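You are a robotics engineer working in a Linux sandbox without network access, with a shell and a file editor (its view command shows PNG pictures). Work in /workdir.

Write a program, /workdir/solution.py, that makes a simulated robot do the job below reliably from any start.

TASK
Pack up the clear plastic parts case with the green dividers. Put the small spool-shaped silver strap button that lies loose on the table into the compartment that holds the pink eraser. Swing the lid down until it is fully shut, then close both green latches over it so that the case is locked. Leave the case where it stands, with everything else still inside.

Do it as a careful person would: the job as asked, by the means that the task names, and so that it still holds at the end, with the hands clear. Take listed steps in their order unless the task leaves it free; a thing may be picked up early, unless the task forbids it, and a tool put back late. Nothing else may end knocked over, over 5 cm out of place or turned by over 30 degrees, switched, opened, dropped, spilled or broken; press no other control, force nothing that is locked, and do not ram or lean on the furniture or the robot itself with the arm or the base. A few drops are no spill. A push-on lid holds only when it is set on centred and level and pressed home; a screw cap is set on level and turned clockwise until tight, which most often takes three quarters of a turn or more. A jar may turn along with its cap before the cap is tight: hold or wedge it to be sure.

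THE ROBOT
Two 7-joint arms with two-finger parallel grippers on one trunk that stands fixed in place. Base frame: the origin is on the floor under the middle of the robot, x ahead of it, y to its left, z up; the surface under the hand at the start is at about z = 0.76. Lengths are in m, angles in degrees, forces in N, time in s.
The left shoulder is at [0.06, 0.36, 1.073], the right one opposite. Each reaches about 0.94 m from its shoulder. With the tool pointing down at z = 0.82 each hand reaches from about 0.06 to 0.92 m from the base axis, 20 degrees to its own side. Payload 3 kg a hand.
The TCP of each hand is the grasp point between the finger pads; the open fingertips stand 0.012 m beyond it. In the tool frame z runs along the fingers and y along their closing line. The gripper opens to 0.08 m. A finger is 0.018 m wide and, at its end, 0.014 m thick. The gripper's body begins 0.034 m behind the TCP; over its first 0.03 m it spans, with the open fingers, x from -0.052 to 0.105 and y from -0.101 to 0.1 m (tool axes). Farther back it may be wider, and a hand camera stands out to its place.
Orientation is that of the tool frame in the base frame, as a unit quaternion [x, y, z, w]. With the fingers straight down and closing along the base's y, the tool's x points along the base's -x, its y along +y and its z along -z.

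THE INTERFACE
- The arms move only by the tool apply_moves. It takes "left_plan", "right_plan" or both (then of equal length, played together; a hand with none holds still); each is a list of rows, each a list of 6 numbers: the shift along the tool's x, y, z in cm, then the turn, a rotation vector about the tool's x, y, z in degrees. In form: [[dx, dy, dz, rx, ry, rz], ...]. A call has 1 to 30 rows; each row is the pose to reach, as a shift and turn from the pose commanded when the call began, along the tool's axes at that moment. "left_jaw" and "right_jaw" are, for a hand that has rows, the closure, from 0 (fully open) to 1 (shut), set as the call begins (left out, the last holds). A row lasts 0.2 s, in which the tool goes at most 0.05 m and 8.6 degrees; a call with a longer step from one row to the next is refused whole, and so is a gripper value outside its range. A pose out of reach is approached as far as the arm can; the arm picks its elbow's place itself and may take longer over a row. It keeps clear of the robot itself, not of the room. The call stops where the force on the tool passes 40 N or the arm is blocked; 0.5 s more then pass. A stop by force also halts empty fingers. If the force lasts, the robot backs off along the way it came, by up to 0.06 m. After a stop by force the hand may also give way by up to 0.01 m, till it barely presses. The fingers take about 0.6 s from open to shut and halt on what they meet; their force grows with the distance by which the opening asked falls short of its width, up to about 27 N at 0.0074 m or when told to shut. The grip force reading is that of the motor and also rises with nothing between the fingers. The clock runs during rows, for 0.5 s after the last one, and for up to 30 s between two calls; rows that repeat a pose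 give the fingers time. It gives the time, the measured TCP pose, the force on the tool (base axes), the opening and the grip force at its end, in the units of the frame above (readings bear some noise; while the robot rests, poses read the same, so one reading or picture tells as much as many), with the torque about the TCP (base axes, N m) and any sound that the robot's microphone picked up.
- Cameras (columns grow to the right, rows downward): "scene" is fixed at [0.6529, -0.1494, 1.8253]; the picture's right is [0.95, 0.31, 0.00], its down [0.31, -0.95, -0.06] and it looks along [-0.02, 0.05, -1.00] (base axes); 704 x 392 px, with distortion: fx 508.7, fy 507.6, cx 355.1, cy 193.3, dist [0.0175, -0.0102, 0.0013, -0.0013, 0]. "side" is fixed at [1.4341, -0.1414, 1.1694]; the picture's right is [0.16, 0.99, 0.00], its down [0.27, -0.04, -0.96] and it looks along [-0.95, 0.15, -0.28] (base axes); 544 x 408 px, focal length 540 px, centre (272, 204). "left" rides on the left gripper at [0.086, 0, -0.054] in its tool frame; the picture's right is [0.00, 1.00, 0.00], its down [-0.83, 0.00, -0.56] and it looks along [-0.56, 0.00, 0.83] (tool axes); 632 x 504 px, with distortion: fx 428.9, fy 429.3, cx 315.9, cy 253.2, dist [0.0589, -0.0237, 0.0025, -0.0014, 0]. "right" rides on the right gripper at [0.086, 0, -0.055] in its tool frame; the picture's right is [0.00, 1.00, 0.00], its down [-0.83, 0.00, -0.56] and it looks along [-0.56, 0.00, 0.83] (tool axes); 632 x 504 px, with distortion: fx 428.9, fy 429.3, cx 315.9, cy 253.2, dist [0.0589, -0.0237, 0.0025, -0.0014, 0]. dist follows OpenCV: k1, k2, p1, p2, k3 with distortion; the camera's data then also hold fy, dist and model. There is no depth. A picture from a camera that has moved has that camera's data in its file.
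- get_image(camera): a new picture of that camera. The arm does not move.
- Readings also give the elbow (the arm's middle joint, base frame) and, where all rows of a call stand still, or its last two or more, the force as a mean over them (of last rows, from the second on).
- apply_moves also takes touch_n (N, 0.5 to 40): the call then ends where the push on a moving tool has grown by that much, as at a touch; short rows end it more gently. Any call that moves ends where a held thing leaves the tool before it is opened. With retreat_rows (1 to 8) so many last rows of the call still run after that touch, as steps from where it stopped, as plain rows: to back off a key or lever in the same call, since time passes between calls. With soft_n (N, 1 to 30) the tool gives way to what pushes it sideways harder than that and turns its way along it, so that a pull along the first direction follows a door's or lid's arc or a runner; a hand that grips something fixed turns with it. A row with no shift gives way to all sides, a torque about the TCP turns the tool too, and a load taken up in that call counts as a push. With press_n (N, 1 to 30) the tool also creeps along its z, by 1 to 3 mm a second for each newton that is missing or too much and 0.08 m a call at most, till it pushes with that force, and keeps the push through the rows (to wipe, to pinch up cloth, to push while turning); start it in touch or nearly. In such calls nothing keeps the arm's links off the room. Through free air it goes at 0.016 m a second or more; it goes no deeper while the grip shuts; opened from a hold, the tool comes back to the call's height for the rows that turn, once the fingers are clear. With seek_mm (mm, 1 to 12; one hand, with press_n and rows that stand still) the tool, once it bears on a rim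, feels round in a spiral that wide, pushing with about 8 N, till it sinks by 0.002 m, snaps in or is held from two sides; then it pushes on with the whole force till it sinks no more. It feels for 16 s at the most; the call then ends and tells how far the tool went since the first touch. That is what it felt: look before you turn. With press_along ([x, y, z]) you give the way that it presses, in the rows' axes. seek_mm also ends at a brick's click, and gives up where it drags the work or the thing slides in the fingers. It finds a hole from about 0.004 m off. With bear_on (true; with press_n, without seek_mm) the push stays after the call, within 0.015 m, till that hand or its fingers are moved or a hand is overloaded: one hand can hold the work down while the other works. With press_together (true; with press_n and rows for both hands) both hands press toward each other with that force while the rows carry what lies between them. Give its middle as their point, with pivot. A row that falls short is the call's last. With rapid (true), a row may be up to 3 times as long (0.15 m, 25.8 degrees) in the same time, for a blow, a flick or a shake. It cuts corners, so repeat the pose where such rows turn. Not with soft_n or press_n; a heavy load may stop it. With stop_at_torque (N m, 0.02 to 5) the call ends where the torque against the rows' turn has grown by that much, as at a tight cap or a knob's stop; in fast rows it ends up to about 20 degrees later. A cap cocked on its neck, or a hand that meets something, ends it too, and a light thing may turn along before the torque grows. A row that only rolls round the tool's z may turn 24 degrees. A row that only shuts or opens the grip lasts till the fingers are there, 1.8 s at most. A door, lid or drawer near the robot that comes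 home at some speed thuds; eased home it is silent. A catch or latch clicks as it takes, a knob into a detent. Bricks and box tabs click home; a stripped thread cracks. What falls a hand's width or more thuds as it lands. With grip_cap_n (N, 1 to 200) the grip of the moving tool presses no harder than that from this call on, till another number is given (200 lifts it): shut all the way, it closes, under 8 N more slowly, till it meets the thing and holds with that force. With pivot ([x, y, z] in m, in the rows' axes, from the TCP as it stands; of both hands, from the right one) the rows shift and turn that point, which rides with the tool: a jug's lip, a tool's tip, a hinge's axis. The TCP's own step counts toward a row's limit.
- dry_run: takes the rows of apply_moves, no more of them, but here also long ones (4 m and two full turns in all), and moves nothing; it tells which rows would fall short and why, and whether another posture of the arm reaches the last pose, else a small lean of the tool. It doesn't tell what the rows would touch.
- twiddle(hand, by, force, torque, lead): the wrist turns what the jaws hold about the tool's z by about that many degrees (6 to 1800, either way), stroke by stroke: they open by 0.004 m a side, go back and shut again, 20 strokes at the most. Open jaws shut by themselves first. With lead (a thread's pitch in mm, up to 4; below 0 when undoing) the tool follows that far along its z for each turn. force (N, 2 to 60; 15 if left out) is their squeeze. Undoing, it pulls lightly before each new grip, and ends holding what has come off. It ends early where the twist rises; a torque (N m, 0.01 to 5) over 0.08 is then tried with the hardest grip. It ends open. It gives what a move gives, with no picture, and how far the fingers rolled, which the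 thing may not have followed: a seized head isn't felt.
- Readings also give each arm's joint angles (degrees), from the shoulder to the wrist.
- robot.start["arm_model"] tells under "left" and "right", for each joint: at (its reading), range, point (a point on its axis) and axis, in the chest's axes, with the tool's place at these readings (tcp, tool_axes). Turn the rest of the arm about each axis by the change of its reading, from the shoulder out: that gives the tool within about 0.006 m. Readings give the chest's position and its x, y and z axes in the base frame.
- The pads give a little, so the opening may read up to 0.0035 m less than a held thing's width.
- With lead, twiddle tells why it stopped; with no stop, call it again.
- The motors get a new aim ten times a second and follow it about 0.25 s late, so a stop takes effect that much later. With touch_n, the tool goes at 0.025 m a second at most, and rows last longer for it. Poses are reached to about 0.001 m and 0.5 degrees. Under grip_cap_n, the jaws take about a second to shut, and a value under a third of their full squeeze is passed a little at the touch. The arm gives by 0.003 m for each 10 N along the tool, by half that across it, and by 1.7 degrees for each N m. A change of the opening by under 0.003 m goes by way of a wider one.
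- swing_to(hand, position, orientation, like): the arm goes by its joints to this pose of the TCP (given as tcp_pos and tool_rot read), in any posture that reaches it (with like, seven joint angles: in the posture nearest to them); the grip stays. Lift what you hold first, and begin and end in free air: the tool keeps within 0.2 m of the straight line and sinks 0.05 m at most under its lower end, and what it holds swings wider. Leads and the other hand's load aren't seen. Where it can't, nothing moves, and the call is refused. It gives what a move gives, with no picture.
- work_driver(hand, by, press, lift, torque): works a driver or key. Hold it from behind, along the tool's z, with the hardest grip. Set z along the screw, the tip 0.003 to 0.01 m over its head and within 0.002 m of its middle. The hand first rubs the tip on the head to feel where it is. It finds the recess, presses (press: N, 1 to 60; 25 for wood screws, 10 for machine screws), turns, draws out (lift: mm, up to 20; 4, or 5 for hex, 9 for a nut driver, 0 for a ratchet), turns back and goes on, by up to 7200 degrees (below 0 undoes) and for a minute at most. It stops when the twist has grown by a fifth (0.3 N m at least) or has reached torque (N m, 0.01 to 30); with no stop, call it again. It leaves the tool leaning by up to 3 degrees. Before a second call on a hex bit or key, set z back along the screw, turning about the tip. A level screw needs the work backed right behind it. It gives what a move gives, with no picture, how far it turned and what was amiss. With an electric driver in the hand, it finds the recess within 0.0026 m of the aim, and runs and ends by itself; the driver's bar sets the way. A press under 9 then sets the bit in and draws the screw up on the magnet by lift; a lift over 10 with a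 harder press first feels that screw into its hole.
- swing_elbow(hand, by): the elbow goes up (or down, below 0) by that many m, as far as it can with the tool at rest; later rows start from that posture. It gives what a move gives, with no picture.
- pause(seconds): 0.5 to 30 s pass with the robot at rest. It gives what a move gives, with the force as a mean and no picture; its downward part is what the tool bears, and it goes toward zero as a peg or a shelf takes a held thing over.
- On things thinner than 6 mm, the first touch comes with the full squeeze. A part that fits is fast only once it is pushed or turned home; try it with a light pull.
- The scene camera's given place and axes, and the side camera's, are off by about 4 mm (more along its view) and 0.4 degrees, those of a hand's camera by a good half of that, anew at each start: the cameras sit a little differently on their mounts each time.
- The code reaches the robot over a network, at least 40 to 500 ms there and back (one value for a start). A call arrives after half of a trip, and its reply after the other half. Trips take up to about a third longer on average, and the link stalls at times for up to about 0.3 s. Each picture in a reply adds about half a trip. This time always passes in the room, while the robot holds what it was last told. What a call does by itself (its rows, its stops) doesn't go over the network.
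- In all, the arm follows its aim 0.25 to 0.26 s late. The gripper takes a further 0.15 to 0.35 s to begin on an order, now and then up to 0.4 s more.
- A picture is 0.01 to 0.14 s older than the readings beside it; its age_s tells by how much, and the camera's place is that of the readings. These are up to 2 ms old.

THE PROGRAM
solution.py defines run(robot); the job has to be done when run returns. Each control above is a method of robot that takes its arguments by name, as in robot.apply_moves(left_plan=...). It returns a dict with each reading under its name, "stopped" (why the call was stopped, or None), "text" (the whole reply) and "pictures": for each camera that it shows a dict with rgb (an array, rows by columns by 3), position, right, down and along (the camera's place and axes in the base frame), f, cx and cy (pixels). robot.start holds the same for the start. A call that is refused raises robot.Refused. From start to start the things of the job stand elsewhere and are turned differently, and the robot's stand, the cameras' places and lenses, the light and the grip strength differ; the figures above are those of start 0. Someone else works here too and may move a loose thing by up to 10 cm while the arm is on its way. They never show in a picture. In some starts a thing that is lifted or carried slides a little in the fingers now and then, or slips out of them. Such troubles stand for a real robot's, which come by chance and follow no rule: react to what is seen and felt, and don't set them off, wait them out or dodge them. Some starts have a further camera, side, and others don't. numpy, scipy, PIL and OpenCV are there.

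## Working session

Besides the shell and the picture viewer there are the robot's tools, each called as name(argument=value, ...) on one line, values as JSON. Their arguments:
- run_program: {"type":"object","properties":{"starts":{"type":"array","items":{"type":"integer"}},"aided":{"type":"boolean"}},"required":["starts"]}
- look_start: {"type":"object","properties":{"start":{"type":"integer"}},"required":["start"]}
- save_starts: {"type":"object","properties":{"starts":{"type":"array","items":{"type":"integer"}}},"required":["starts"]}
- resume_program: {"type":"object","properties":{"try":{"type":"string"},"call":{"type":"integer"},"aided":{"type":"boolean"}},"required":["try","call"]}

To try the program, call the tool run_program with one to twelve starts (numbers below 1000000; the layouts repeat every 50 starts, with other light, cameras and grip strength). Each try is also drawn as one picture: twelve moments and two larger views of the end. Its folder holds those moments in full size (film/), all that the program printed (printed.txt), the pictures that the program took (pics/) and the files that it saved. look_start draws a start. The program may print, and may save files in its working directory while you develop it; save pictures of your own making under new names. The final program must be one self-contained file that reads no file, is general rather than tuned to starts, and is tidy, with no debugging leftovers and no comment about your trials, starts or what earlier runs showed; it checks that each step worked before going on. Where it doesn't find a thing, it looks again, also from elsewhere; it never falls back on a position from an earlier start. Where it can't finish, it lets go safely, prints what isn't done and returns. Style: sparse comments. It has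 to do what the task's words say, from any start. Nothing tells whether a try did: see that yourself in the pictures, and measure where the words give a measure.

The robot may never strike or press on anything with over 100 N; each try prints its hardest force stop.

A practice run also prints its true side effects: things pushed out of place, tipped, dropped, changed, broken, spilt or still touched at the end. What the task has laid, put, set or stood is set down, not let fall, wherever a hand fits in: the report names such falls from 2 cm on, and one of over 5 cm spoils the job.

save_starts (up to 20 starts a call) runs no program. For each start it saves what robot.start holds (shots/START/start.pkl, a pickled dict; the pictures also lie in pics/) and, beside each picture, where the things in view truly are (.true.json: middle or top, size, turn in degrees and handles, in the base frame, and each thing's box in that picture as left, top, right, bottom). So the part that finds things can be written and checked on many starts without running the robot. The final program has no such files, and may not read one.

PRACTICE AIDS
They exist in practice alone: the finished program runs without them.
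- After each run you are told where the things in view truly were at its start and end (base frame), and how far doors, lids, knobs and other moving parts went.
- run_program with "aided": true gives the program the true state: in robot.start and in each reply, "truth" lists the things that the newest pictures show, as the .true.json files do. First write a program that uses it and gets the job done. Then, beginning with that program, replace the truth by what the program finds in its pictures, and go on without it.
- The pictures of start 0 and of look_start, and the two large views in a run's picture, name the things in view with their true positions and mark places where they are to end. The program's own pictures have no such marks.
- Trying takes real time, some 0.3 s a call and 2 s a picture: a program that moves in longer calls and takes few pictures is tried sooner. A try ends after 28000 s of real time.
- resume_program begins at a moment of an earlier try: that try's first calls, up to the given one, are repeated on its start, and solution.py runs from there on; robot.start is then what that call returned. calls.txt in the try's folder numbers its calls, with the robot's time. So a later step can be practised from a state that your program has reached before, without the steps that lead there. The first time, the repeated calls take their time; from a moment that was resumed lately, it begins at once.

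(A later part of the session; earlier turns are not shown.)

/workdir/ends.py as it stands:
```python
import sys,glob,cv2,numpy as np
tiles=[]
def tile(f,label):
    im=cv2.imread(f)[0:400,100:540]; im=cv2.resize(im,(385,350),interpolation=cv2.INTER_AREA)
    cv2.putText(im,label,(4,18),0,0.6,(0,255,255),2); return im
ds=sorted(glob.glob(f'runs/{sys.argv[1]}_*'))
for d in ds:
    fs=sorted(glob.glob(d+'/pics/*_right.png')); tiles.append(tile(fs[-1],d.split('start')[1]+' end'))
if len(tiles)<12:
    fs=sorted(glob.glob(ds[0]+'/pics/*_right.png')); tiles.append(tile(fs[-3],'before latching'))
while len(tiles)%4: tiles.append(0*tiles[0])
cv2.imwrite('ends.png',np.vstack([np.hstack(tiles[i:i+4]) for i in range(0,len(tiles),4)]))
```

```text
truly, at the start (base frame, m): strap button middle [0.686, 0.224, 0.768], turned 79.0 degrees; parts case middle [0.66, -0.216, 0.777], turned 176.0 degrees; parts case lid middle [0.655, -0.299, 0.857], turned to 100.0 degrees (shut 0.0, open 115.0); green latch middle [0.744, -0.131, 0.776], turned to 80.0 degrees (shut 0.0, open 80.0); green latch middle [0.581, -0.121, 0.776], turned to 80.0 degrees (shut 0.0, open 80.0); spray cap middle [0.526, -0.05, 0.876], turned -180.0 degrees; spray button middle [0.526, -0.05, 0.877], slid to -0.0 (shut 0.0, open 0.004); bridge pin middle [0.631, 0.183, 0.765], turned -124.0 degrees; tuner power key middle [0.429, -0.349, 0.843], slid to -0.0 (shut 0.0, open 0.002); bridge pin middle [0.624, 0.2, 0.765], turned -130.0 degrees; bridge pin middle [0.61, 0.209, 0.765], turned -144.0 degrees; polish spray bottle middle [0.526, -0.05, 0.812], turned -180.0 degrees; sheet of plastic film middle [0.632, 0.202, 0.76], its own corners [[0.635, 0.262, 0.76], [0.572, 0.205, 0.761], [0.629, 0.142,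 0.76], [0.692, 0.198, 0.76]], 100% lying open; clip-on tuner middle [0.432, -0.365, 0.825], turned 176.0 degrees; low e string tuning key middle [0.538, -0.431, 0.828], turned to 0.0 degrees (shut 0.0, open 360.0); pebble middle [0.756, 0.095, 0.766], turned -172.0 degrees
truly, at the end (base frame, m): strap button middle [0.597, -0.209, 0.771], turned -94.0 degrees; parts case middle [0.663, -0.212, 0.777], turned 176.0 degrees; parts case lid middle [0.663, -0.211, 0.801], turned to -0.0 degrees (shut 0.0, open 115.0); green latch middle [0.746, -0.152, 0.793], turned to -0.0 degrees (shut 0.0, open 80.0); green latch middle [0.583, -0.142, 0.793], turned to -0.0 degrees (shut 0.0, open 80.0); spare neck tuning key middle [0.448, 0.429, 0.837], turned to -0.0 degrees (shut 0.0, open 360.0); spare neck tuning key middle [0.483, 0.441, 0.843], turned to -0.0 degrees (shut 0.0, open 360.0); tuner power key middle [0.429, -0.349, 0.843], slid to -0.0 (shut 0.0, open 0.002); spare neck tuning key middle [0.412, 0.416, 0.831], turned to -0.0 degrees (shut 0.0, open 360.0); clip-on tuner middle [0.432, -0.365, 0.825], turned 176.0 degrees; spare neck tuning key middle [0.484, 0.328, 0.837], turned to 0.0 degrees (shut 0.0, open 360.0); spare neck tuning key middle [0.519, 0.341, 0.843], turned to 0.0 degrees (shut 0.0, open 360.0); spare neck tuning key middle [0.449, 0.315, 0.831], turned to 0.0 degrees (shut 0.0, open 360.0); a string tuning key middle [0.501, -0.429, 0.82], turned to -0.0 degrees (shut 0.0, open 360.0); d string tuning key middle [0.464, -0.426, 0.811], turned to -0.0 degrees (shut 0.0, open 360.0); low e string tuning key middle [0.538, -0.431, 0.828], turned to -0.0 degrees (shut 0.0, open 360.0)
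truly, parts that move: parts case lid turns from 0 (shut) to 115 (open) degrees: 100 at the start, -0 to 100 on the way, -0 at the end; green latch turns from 0 (shut) to 80 (open) degrees: 80 at the start, 66 to 80 on the way, 66 at the end; green latch turns from 0 (shut) to 80 (open) degrees: 80 at the start, 80 to 80 on the way, 80 at the end; spray button slides from 0 (shut) to 4 (open) mm: -0 at the start, -0 to -0 on the way, -0 at the end; tuner power key slides from 0 (shut) to 2 (open) mm: -0 at the start, -0 to -0 on the way, -0 at the end; low e string tuning key turns from 0 (shut) to 360 (open) degrees: 0 at the start, 0 to 0 on the way, -0 at the end; spare neck tuning key turns from 0 (shut) to 360 (open) degrees: -0 at the start, -0 to -0 on the way, -0 at the end; spare neck tuning key turns from 0 (shut) to 360 (open) degrees: -0 at the start, -0 to -0 on the way, -0 at the end

start 3362: the program ran to its end; ended at 192 s after 97 calls; force stops 0; side effects: none; picture: runs/032_start3362/film.png
truly, at the start (base frame, m): strap button middle [0.568, 0.278, 0.767], turned -9.0 degrees; parts case middle [0.71, -0.216, 0.777], turned 176.0 degrees; parts case lid middle [0.705, -0.299, 0.857], turned to 100.0 degrees (shut 0.0, open 115.0); green latch middle [0.794, -0.131, 0.776], turned to 80.0 degrees (shut 0.0, open 80.0); green latch middle [0.631, -0.121, 0.776], turned to 80.0 degrees (shut 0.0, open 80.0); tuner power key middle [0.479, -0.349, 0.843], slid to -0.0 (shut 0.0, open 0.002); clip-on tuner middle [0.482, -0.365, 0.825], turned 176.0 degrees; b string tuning key middle [0.559, -0.318, 0.82], turned to -0.0 degrees (shut 0.0, open 360.0); high e string tuning key middle [0.595, -0.321, 0.828], turned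 to -0.0 degrees (shut 0.0, open 360.0); g string tuning key middle [0.522, -0.316, 0.811], turned to -0.0 degrees (shut 0.0, open 360.0); a string tuning key middle [0.551, -0.429, 0.82], turned to 0.0 degrees (shut 0.0, open 360.0); low e string tuning key middle [0.588, -0.431, 0.828], turned to 0.0 degrees (shut 0.0, open 360.0); d string tuning key middle [0.514, -0.426, 0.811], turned to 0.0 degrees (shut 0.0, open 360.0); spare neck tuning key middle [0.534, 0.328, 0.837], turned to 0.0 degrees (shut 0.0, open 360.0); spare neck tuning key middle [0.499, 0.315, 0.831], turned to 0.0 degrees (shut 0.0, open 360.0); spray cap middle [0.576, -0.05, 0.876], turned -180.0 degrees
truly, at the end (base frame, m): strap button middle [0.653, -0.224, 0.771], turned -3.0 degrees; parts case middle [0.713, -0.217, 0.777], turned 176.0 degrees; parts case lid middle [0.713, -0.216, 0.801], turned to -0.0 degrees (shut 0.0, open 115.0); green latch middle [0.796, -0.157, 0.793], turned to -0.0 degrees (shut 0.0, open 80.0); green latch middle [0.633, -0.147, 0.793], turned to -0.0 degrees (shut 0.0, open 80.0); spare neck tuning key middle [0.462, 0.416, 0.831], turned to -0.0 degrees (shut 0.0, open 360.0); tuner power key middle [0.479, -0.349, 0.843], slid to -0.0 (shut 0.0, open 0.002); clip-on tuner middle [0.482, -0.365, 0.825], turned 176.0 degrees; spare neck tuning key middle [0.499, 0.315, 0.831], turned to 0.0 degrees (shut 0.0, open 360.0); spare neck tuning key middle [0.534, 0.328, 0.837], turned to 0.0 degrees (shut 0.0, open 360.0); d string tuning key middle [0.514, -0.426, 0.811], turned to 0.0 degrees (shut 0.0, open 360.0); spare neck tuning key middle [0.569, 0.341, 0.843], turned to 0.0 degrees (shut 0.0, open 360.0); a string tuning key middle [0.551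, -0.429, 0.82], turned to 0.0 degrees (shut 0.0, open 360.0); low e string tuning key middle [0.588, -0.431, 0.828], turned to 0.0 degrees (shut 0.0, open 360.0); g string tuning key middle [0.522, -0.316, 0.811], turned to -0.0 degrees (shut 0.0, open 360.0); b string tuning key middle [0.559, -0.318, 0.82], turned to -0.0 degrees (shut 0.0, open 360.0)
truly, parts that move: parts case lid turns from 0 (shut) to 115 (open) degrees: 100 at the start, -0 to 100 on the way, -0 at the end; green latch turns from 0 (shut) to 80 (open) degrees: 80 at the start, 80 to 80 on the way, 80 at the end; green latch turns from 0 (shut) to 80 (open) degrees: 80 at the start, 80 to 80 on the way, 80 at the end; tuner power key slides from 0 (shut) to 2 (open) mm: -0 at the start, -0 to -0 on the way, -0 at the end; b string tuning key turns from 0 (shut) to 360 (open) degrees: -0 at the start, -0 to -0 on the way, -0 at the end; high e string tuning key turns from 0 (shut) to 360 (open) degrees: -0 at the start, -0 to -0 on the way, -0 at the end; g string tuning key turns from 0 (shut) to 360 (open) degrees: -0 at the start, -0 to -0 on the way, -0 at the end; a string tuning key turns from 0 (shut) to 360 (open) degrees: 0 at the start, 0 to 0 on the way, 0 at the end

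start 3413: the program ran to its end; ended at 215 s after 98 calls; force stops 0; side effects: none; picture: runs/032_start3413/film.png
truly, at the start (base frame, m): strap button middle [0.44, 0.191, 0.767], turned -7.0 degrees; parts case middle [0.61, -0.266, 0.777], turned 176.0 degrees; parts case lid middle [0.605, -0.349, 0.857], turned to 100.0 degrees (shut 0.0, open 115.0); green latch middle [0.694, -0.181, 0.776], turned to 80.0 degrees (shut 0.0, open 80.0); green latch middle [0.531, -0.171, 0.776], turned to 80.0 degrees (shut 0.0, open 80.0); low e string tuning key middle [0.488, -0.481, 0.828], turned to 0.0 degrees (shut 0.0, open 360.0); spray cap middle [0.476, -0.1, 0.876], turned -180.0 degrees; a string tuning key middle [0.451, -0.479, 0.82], turned to 0.0 degrees (shut 0.0, open 360.0); spray button middle [0.476, -0.1, 0.877], slid to -0.0 (shut 0.0, open 0.004); clip-on tuner middle [0.382, -0.415, 0.825], turned 176.0 degrees; high e string tuning key middle [0.495, -0.371, 0.828], turned to -0.0 degrees (shut 0.0, open 360.0); b string tuning key middle [0.459, -0.368, 0.82], turned to -0.0 degrees (shut 0.0, open 360.0); d string tuning key middle [0.414, -0.476, 0.811], turned to 0.0 degrees (shut 0.0, open 360.0); g string tuning key middle [0.422, -0.366, 0.811], turned to -0.0 degrees (shut 0.0, open 360.0); neck rest middle [0.586, -0.432, 0.808], turned 176.0 degrees; polish spray bottle middle [0.476, -0.1, 0.812], turned -180.0 degrees
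truly, at the end (base frame, m): strap button middle [0.551, -0.263, 0.771], turned 162.0 degrees; parts case middle [0.61, -0.265, 0.777], turned 176.0 degrees; parts case lid middle [0.61, -0.265, 0.801], turned to -0.0 degrees (shut 0.0, open 115.0); green latch middle [0.693, -0.206, 0.793], turned to -0.0 degrees (shut 0.0, open 80.0); green latch middle [0.529, -0.195, 0.793], turned to -0.0 degrees (shut 0.0, open 80.0); spare neck tuning key middle [0.433, 0.391, 0.843], turned to -0.0 degrees (shut 0.0, open 360.0); tuner power key middle [0.379, -0.399, 0.843], slid to -0.0 (shut 0.0, open 0.002); spare neck tuning key middle [0.398, 0.379, 0.837], turned to -0.0 degrees (shut 0.0, open 360.0); clip-on tuner middle [0.382, -0.415, 0.825], turned 176.0 degrees; spare neck tuning key middle [0.362, 0.366, 0.831], turned to -0.0 degrees (shut 0.0, open 360.0); high e string tuning key middle [0.495, -0.371, 0.828], turned to -0.0 degrees (shut 0.0, open 360.0); low e string tuning key middle [0.488, -0.481, 0.828], turned to 0.0 degrees (shut 0.0, open 360.0); b string tuning key middle [0.459, -0.368, 0.82], turned to -0.0 degrees (shut 0.0, open 360.0); a string tuning key middle [0.451, -0.479, 0.82], turned to 0.0 degrees (shut 0.0, open 360.0); spare neck tuning key middle [0.469, 0.291, 0.843], turned to 0.0 degrees (shut 0.0, open 360.0); g string tuning key middle [0.422, -0.366, 0.811], turned to -0.0 degrees (shut 0.0, open 360.0)
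truly, parts that move: parts case lid turns from 0 (shut) to 115 (open) degrees: 100 at the start, -0 to 100.1 on the way, -0 at the end; green latch turns from 0 (shut) to 80 (open) degrees: 80 at the start, -0 to 80 on the way, -0 at the end; green latch turns from 0 (shut) to 80 (open) degrees: 80 at the start, -0 to 80 on the way, -0 at the end; low e string tuning key turns from 0 (shut) to 360 (open) degrees: 0 at the start, 0 to 0 on the way, 0 at the end; a string tuning key turns from 0 (shut) to 360 (open) degrees: 0 at the start, 0 to 0 on the way, 0 at the end; spray button slides from 0 (shut) to 4 (open) mm: -0 at the start, -0 to -0 on the way, -0 at the end; high e string tuning key turns from 0 (shut) to 360 (open) degrees: -0 at the start, -0 to -0 on the way, -0 at the end; b string tuning key turns from 0 (shut) to 360 (open) degrees: -0 at the start, -0 to -0 on the way, -0 at the end

start 3472: the program ran to its end; ended at 203 s after 97 calls; force stops 0; side effects: none; picture: runs/032_start3472/film.png
truly, at the start (base frame, m): strap button middle [0.677, 0.219, 0.768], turned 2.0 degrees; parts case middle [0.66, -0.216, 0.777], turned 176.0 degrees; parts case lid middle [0.655, -0.299, 0.857], turned to 100.0 degrees (shut 0.0, open 115.0); green latch middle [0.744, -0.131, 0.776], turned to 80.0 degrees (shut 0.0, open 80.0); green latch middle [0.581, -0.121, 0.776], turned to 80.0 degrees (shut 0.0, open 80.0); spray cap middle [0.526, -0.05, 0.876], turned -180.0 degrees; spray button middle [0.526, -0.05, 0.877], slid to -0.0 (shut 0.0, open 0.004); spare neck tuning key middle [0.484, 0.328, 0.837], turned to 0.0 degrees (shut 0.0, open 360.0); spare neck tuning key middle [0.449, 0.315, 0.831], turned to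 0.0 degrees (shut 0.0, open 360.0); spare neck tuning key middle [0.519, 0.341, 0.843], turned to 0.0 degrees (shut 0.0, open 360.0); polish spray bottle middle [0.526, -0.05, 0.812], turned -180.0 degrees; bridge pin middle [0.61, 0.209, 0.765], turned -144.0 degrees; bridge pin middle [0.631, 0.183, 0.765], turned -124.0 degrees; tuner power key middle [0.429, -0.349, 0.843], slid to -0.0 (shut 0.0, open 0.002); bridge pin middle [0.624, 0.2, 0.765], turned -130.0 degrees; sheet of plastic film middle [0.632, 0.202, 0.76], its own corners [[0.635, 0.262, 0.76], [0.572, 0.205, 0.761], [0.629, 0.142, 0.761], [0.692, 0.198, 0.76]], 100% lying open
truly, at the end (base frame, m): strap button middle [0.606, -0.203, 0.771], turned 178.0 degrees; parts case middle [0.662, -0.211, 0.777], turned 177.0 degrees; parts case lid middle [0.662, -0.211, 0.801], turned to -0.0 degrees (shut 0.0, open 115.0); green latch middle [0.745, -0.151, 0.793], turned to -0.0 degrees (shut 0.0, open 80.0); green latch middle [0.581, -0.142, 0.793], turned to -0.0 degrees (shut 0.0, open 80.0); tuner power key middle [0.429, -0.349, 0.843], slid to -0.0 (shut 0.0, open 0.002); spare neck tuning key middle [0.412, 0.416, 0.831], turned to -0.0 degrees (shut 0.0, open 360.0); clip-on tuner middle [0.432, -0.365, 0.825], turned 176.0 degrees; spare neck tuning key middle [0.484, 0.328, 0.837], turned to 0.0 degrees (shut 0.0, open 360.0); spare neck tuning key middle [0.519, 0.341, 0.843], turned to 0.0 degrees (shut 0.0, open 360.0); spare neck tuning key middle [0.449, 0.315, 0.831], turned to 0.0 degrees (shut 0.0, open 360.0); a string tuning key middle [0.501, -0.429, 0.82], turned to -0.0 degrees (shut 0.0, open 360.0); d string tuning key middle [0.464, -0.426, 0.811], turned to -0.0 degrees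 (shut 0.0, open 360.0); low e string tuning key middle [0.538, -0.431, 0.828], turned to -0.0 degrees (shut 0.0, open 360.0); b string tuning key middle [0.509, -0.318, 0.82], turned to -0.0 degrees (shut 0.0, open 360.0); g string tuning key middle [0.472, -0.316, 0.811], turned to -0.0 degrees (shut 0.0, open 360.0)
truly, parts that move: parts case lid turns from 0 (shut) to 115 (open) degrees: 100 at the start, -0 to 100.1 on the way, -0 at the end; green latch turns from 0 (shut) to 80 (open) degrees: 80 at the start, 51 to 80 on the way, 51 at the end; green latch turns from 0 (shut) to 80 (open) degrees: 80 at the start, 80 to 80 on the way, 80 at the end; spray button slides from 0 (shut) to 4 (open) mm: -0 at the start, -0 to -0 on the way, -0 at the end; spare neck tuning key turns from 0 (shut) to 360 (open) degrees: 0 at the start, 0 to 0 on the way, 0 at the end; spare neck tuning key turns from 0 (shut) to 360 (open) degrees: 0 at the start, 0 to 0 on the way, 0 at the end; spare neck tuning key turns from 0 (shut) to 360 (open) degrees: 0 at the start, 0 to 0 on the way, 0 at the end; tuner power key slides from 0 (shut) to 2 (open) mm: -0 at the start, -0 to -0 on the way, -0 at the end

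start 3548: the program ran to its end; ended at 195 s after 97 calls; force stops 0; side effects: none; picture: runs/032_start3548/film.png
truly, at the start (base frame, m): strap button middle [0.889, 0.204, 0.768], turned -13.0 degrees; parts case middle [0.66, -0.216, 0.777], turned 176.0 degrees; parts case lid middle [0.655, -0.299, 0.857], turned to 100.0 degrees (shut 0.0, open 115.0); green latch middle [0.744, -0.131, 0.776], turned to 80.0 degrees (shut 0.0, open 80.0); green latch middle [0.581, -0.121, 0.776], turned to 80.0 degrees (shut 0.0, open 80.0); high e string tuning key middle [0.545, -0.321, 0.828], turned to -0.0 degrees (shut 0.0, open 360.0); b string tuning key middle [0.509, -0.318, 0.82], turned to -0.0 degrees (shut 0.0, open 360.0); clip-on tuner middle [0.432, -0.365, 0.825], turned 176.0 degrees; g string tuning key middle [0.472, -0.316, 0.811], turned to -0.0 degrees (shut 0.0, open 360.0); low e string tuning key middle [0.538, -0.431, 0.828], turned to 0.0 degrees (shut 0.0, open 360.0); a string tuning key middle [0.501, -0.429, 0.82], turned to 0.0 degrees (shut 0.0, open 360.0); d string tuning key middle [0.464, -0.426, 0.811], turned to 0.0 degrees (shut 0.0, open 360.0); neck rest middle [0.636, -0.382, 0.808], turned 176.0 degrees; spray cap middle [0.526, -0.05, 0.876], turned -180.0 degrees; spray button middle [0.526, -0.05, 0.877], slid to -0.0 (shut 0.0, open 0.004); bone nut middle [0.59, -0.241, 0.767], turned -172.0 degrees
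truly, at the end (base frame, m): strap button middle [0.604, -0.219, 0.771], turned 23.0 degrees; parts case middle [0.663, -0.211, 0.777], turned 177.0 degrees; parts case lid middle [0.663, -0.211, 0.801], turned to -0.0 degrees (shut 0.0, open 115.0); green latch middle [0.744, -0.15, 0.793], turned to -0.0 degrees (shut 0.0, open 80.0); green latch middle [0.581, -0.142, 0.793], turned to -0.0 degrees (shut 0.0, open 80.0); spare neck tuning key middle [0.448, 0.429, 0.837], turned to -0.0 degrees (shut 0.0, open 360.0); spare neck tuning key middle [0.483, 0.441, 0.843], turned to -0.0 degrees (shut 0.0, open 360.0); tuner power key middle [0.429, -0.349, 0.843], slid to -0.0 (shut 0.0, open 0.002); spare neck tuning key middle [0.412, 0.416, 0.831], turned to -0.0 degrees (shut 0.0, open 360.0); clip-on tuner middle [0.432, -0.365, 0.825], turned 176.0 degrees; spare neck tuning key middle [0.484, 0.328, 0.837], turned to 0.0 degrees (shut 0.0, open 360.0); spare neck tuning key middle [0.519, 0.341, 0.843], turned to 0.0 degrees (shut 0.0, open 360.0); spare neck tuning key middle [0.449, 0.315, 0.831], turned to 0.0 degrees (shut 0.0, open 360.0); a string tuning key middle [0.501, -0.429, 0.82], turned to -0.0 degrees (shut 0.0, open 360.0); d string tuning key middle [0.464, -0.426, 0.811], turned to -0.0 degrees (shut 0.0, open 360.0); low e string tuning key middle [0.538, -0.431, 0.828], turned to -0.0 degrees (shut 0.0, open 360.0)
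truly, parts that move: parts case lid turns from 0 (shut) to 115 (open) degrees: 100 at the start, -0 to 100 on the way, -0 at the end; green latch turns from 0 (shut) to 80 (open) degrees: 80 at the start, 76.3 to 80 on the way, 76.3 at the end; green latch turns from 0 (shut) to 80 (open) degrees: 80 at the start, 80 to 80 on the way, 80 at the end; high e string tuning key turns from 0 (shut) to 360 (open) degrees: -0 at the start, -0 to -0 on the way, -0 at the end; b string tuning key turns from 0 (shut) to 360 (open) degrees: -0 at the start, -0 to -0 on the way, -0 at the end; g string tuning key turns from 0 (shut) to 360 (open) degrees: -0 at the start, -0 to -0 on the way, -0 at the end; low e string tuning key turns from 0 (shut) to 360 (open) degrees: 0 at the start, 0 to 0 on the way, -0 at the end; a string tuning key turns from 0 (shut) to 360 (open) degrees: 0 at the start, 0 to 0 on the way, -0 at the end

start 3587: the program ran to its end; ended at 221 s after 97 calls; force stops 0; side effects: none; picture: runs/032_start3587/film.png
truly, at the start (base frame, m): strap button middle [0.794, 0.227, 0.768], turned -169.0 degrees; parts case middle [0.66, -0.216, 0.777], turned 176.0 degrees; parts case lid middle [0.655, -0.299, 0.857], turned to 100.0 degrees (shut 0.0, open 115.0); green latch middle [0.744, -0.131, 0.776], turned to 80.0 degrees (shut 0.0, open 80.0); green latch middle [0.581, -0.121, 0.776], turned to 80.0 degrees (shut 0.0, open 80.0); tuner power key middle [0.429, -0.349, 0.843], slid to -0.0 (shut 0.0, open 0.002); spray cap middle [0.526, -0.05, 0.876], turned -180.0 degrees; spray button middle [0.526, -0.05, 0.877], slid to -0.0 (shut 0.0, open 0.004); clip-on tuner middle [0.432, -0.365, 0.825], turned 176.0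 degrees; high e string tuning key middle [0.545, -0.321, 0.828], turned to -0.0 degrees (shut 0.0, open 360.0); b string tuning key middle [0.509, -0.318, 0.82], turned to -0.0 degrees (shut 0.0, open 360.0); g string tuning key middle [0.472, -0.316, 0.811], turned to -0.0 degrees (shut 0.0, open 360.0); spare neck tuning key middle [0.484, 0.328, 0.837], turned to 0.0 degrees (shut 0.0, open 360.0); spare neck tuning key middle [0.519, 0.341, 0.843], turned to 0.0 degrees (shut 0.0, open 360.0); spare neck tuning key middle [0.449, 0.315, 0.831], turned to 0.0 degrees (shut 0.0, open 360.0); low e string tuning key middle [0.538, -0.431, 0.828], turned to 0.0 degrees (shut 0.0, open 360.0)
truly, at the end (base frame, m): strap button middle [0.604, -0.199, 0.771], turned -5.0 degrees; parts case middle [0.663, -0.212, 0.777], turned 176.0 degrees; parts case lid middle [0.663, -0.211, 0.801], turned to -0.0 degrees (shut 0.0, open 115.0); green latch middle [0.746, -0.153, 0.793], turned to -0.0 degrees (shut 0.0, open 80.0); green latch middle [0.583, -0.141, 0.793], turned to -0.0 degrees (shut 0.0, open 80.0); spare neck tuning key middle [0.448, 0.429, 0.837], turned to -0.0 degrees (shut 0.0, open 360.0); spare neck tuning key middle [0.483, 0.441, 0.843], turned to -0.0 degrees (shut 0.0, open 360.0); tuner power key middle [0.429, -0.349, 0.843], slid to -0.0 (shut 0.0, open 0.002); spare neck tuning key middle [0.412, 0.416, 0.831], turned to -0.0 degrees (shut 0.0, open 360.0); clip-on tuner middle [0.432, -0.365, 0.825], turned 176.0 degrees; spare neck tuning key middle [0.484, 0.328, 0.837], turned to 0.0 degrees (shut 0.0, open 360.0); spare neck tuning key middle [0.519, 0.341, 0.843], turned to 0.0 degrees (shut 0.0, open 360.0); spare neck tuning key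 middle [0.449, 0.315, 0.831], turned to 0.0 degrees (shut 0.0, open 360.0); a string tuning key middle [0.501, -0.429, 0.82], turned to -0.0 degrees (shut 0.0, open 360.0); d string tuning key middle [0.464, -0.426, 0.811], turned to -0.0 degrees (shut 0.0, open 360.0); low e string tuning key middle [0.538, -0.431, 0.828], turned to -0.0 degrees (shut 0.0, open 360.0)
truly, parts that move: parts case lid turns from 0 (shut) to 115 (open) degrees: 100 at the start, -0 to 100 on the way, -0 at the end; green latch turns from 0 (shut) to 80 (open) degrees: 80 at the start, 64.1 to 80 on the way, 64.1 at the end; green latch turns from 0 (shut) to 80 (open) degrees: 80 at the start, 80 to 80 on the way, 80 at the end; tuner power key slides from 0 (shut) to 2 (open) mm: -0 at the start, -0 to -0 on the way, -0 at the end; spray button slides from 0 (shut) to 4 (open) mm: -0 at the start, -0 to -0 on the way, -0 at the end; high e string tuning key turns from 0 (shut) to 360 (open) degrees: -0 at the start, -0 to -0 on the way, -0 at the end; b string tuning key turns from 0 (shut) to 360 (open) degrees: -0 at the start, -0 to -0 on the way, -0 at the end; g string tuning key turns from 0 (shut) to 360 (open) degrees: -0 at the start, -0 to -0 on the way, -0 at the end
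```

```bash
cd /workdir && cmp solution.py final_032.py && echo same && wc -l solution.py && python ends.py 032 && grep -n "open(\|truth\|imwrite\|pickle" solution.py | head
```

```text
same
933 solution.py
```

View /workdir/ends.png

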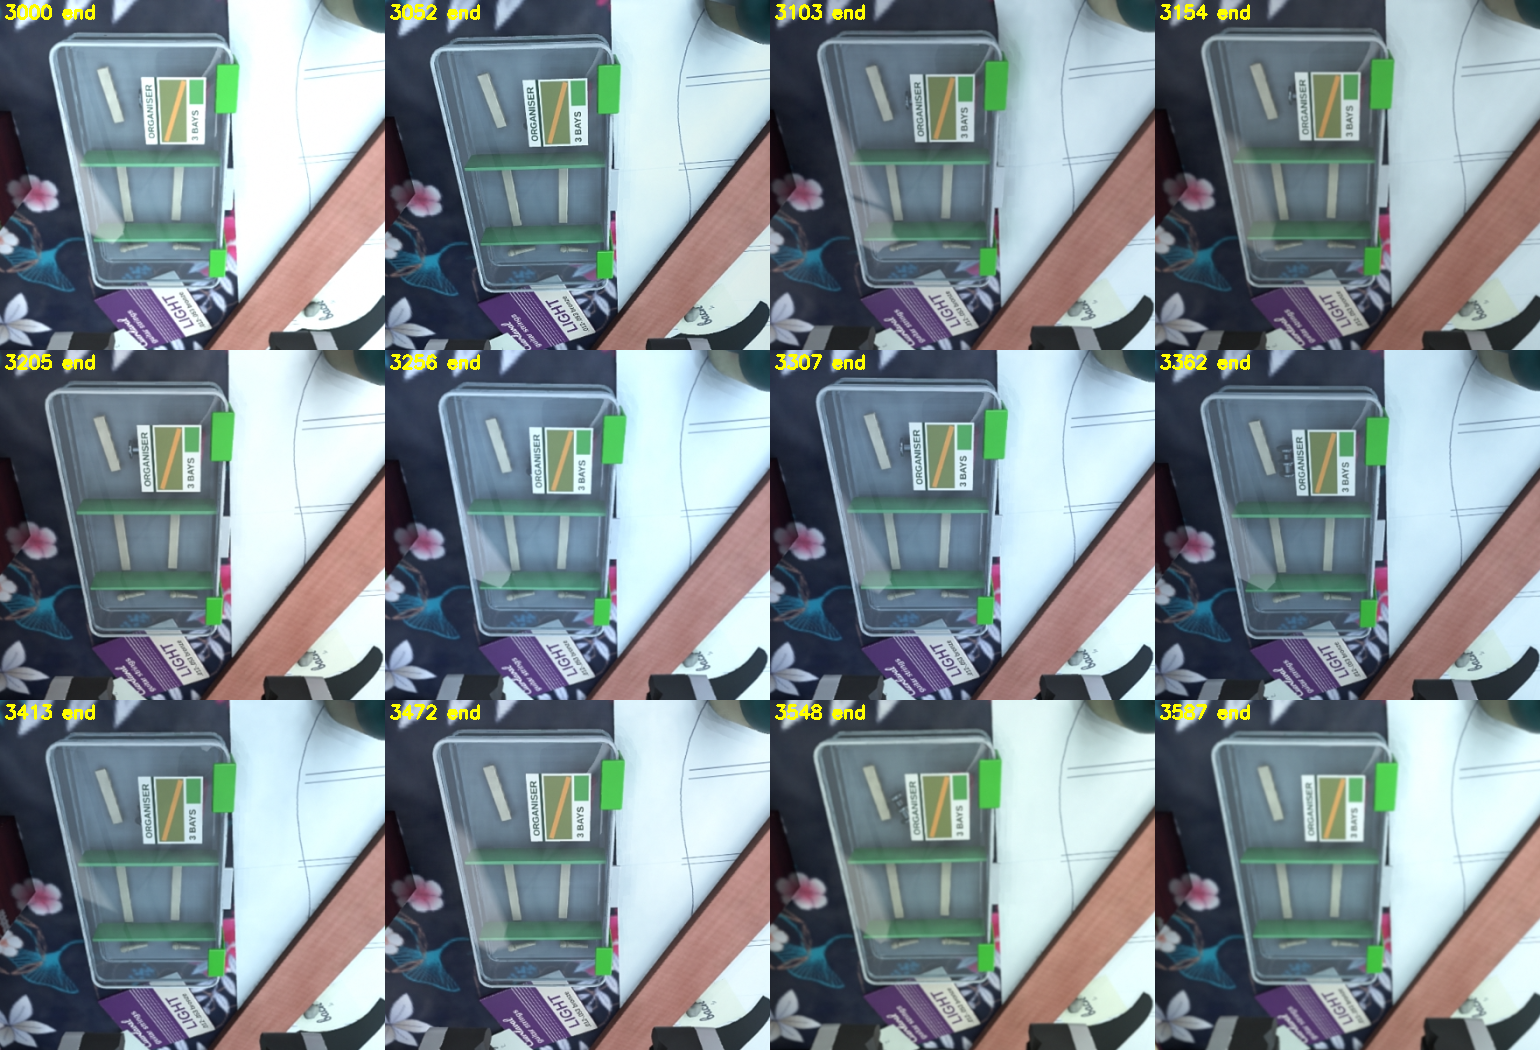

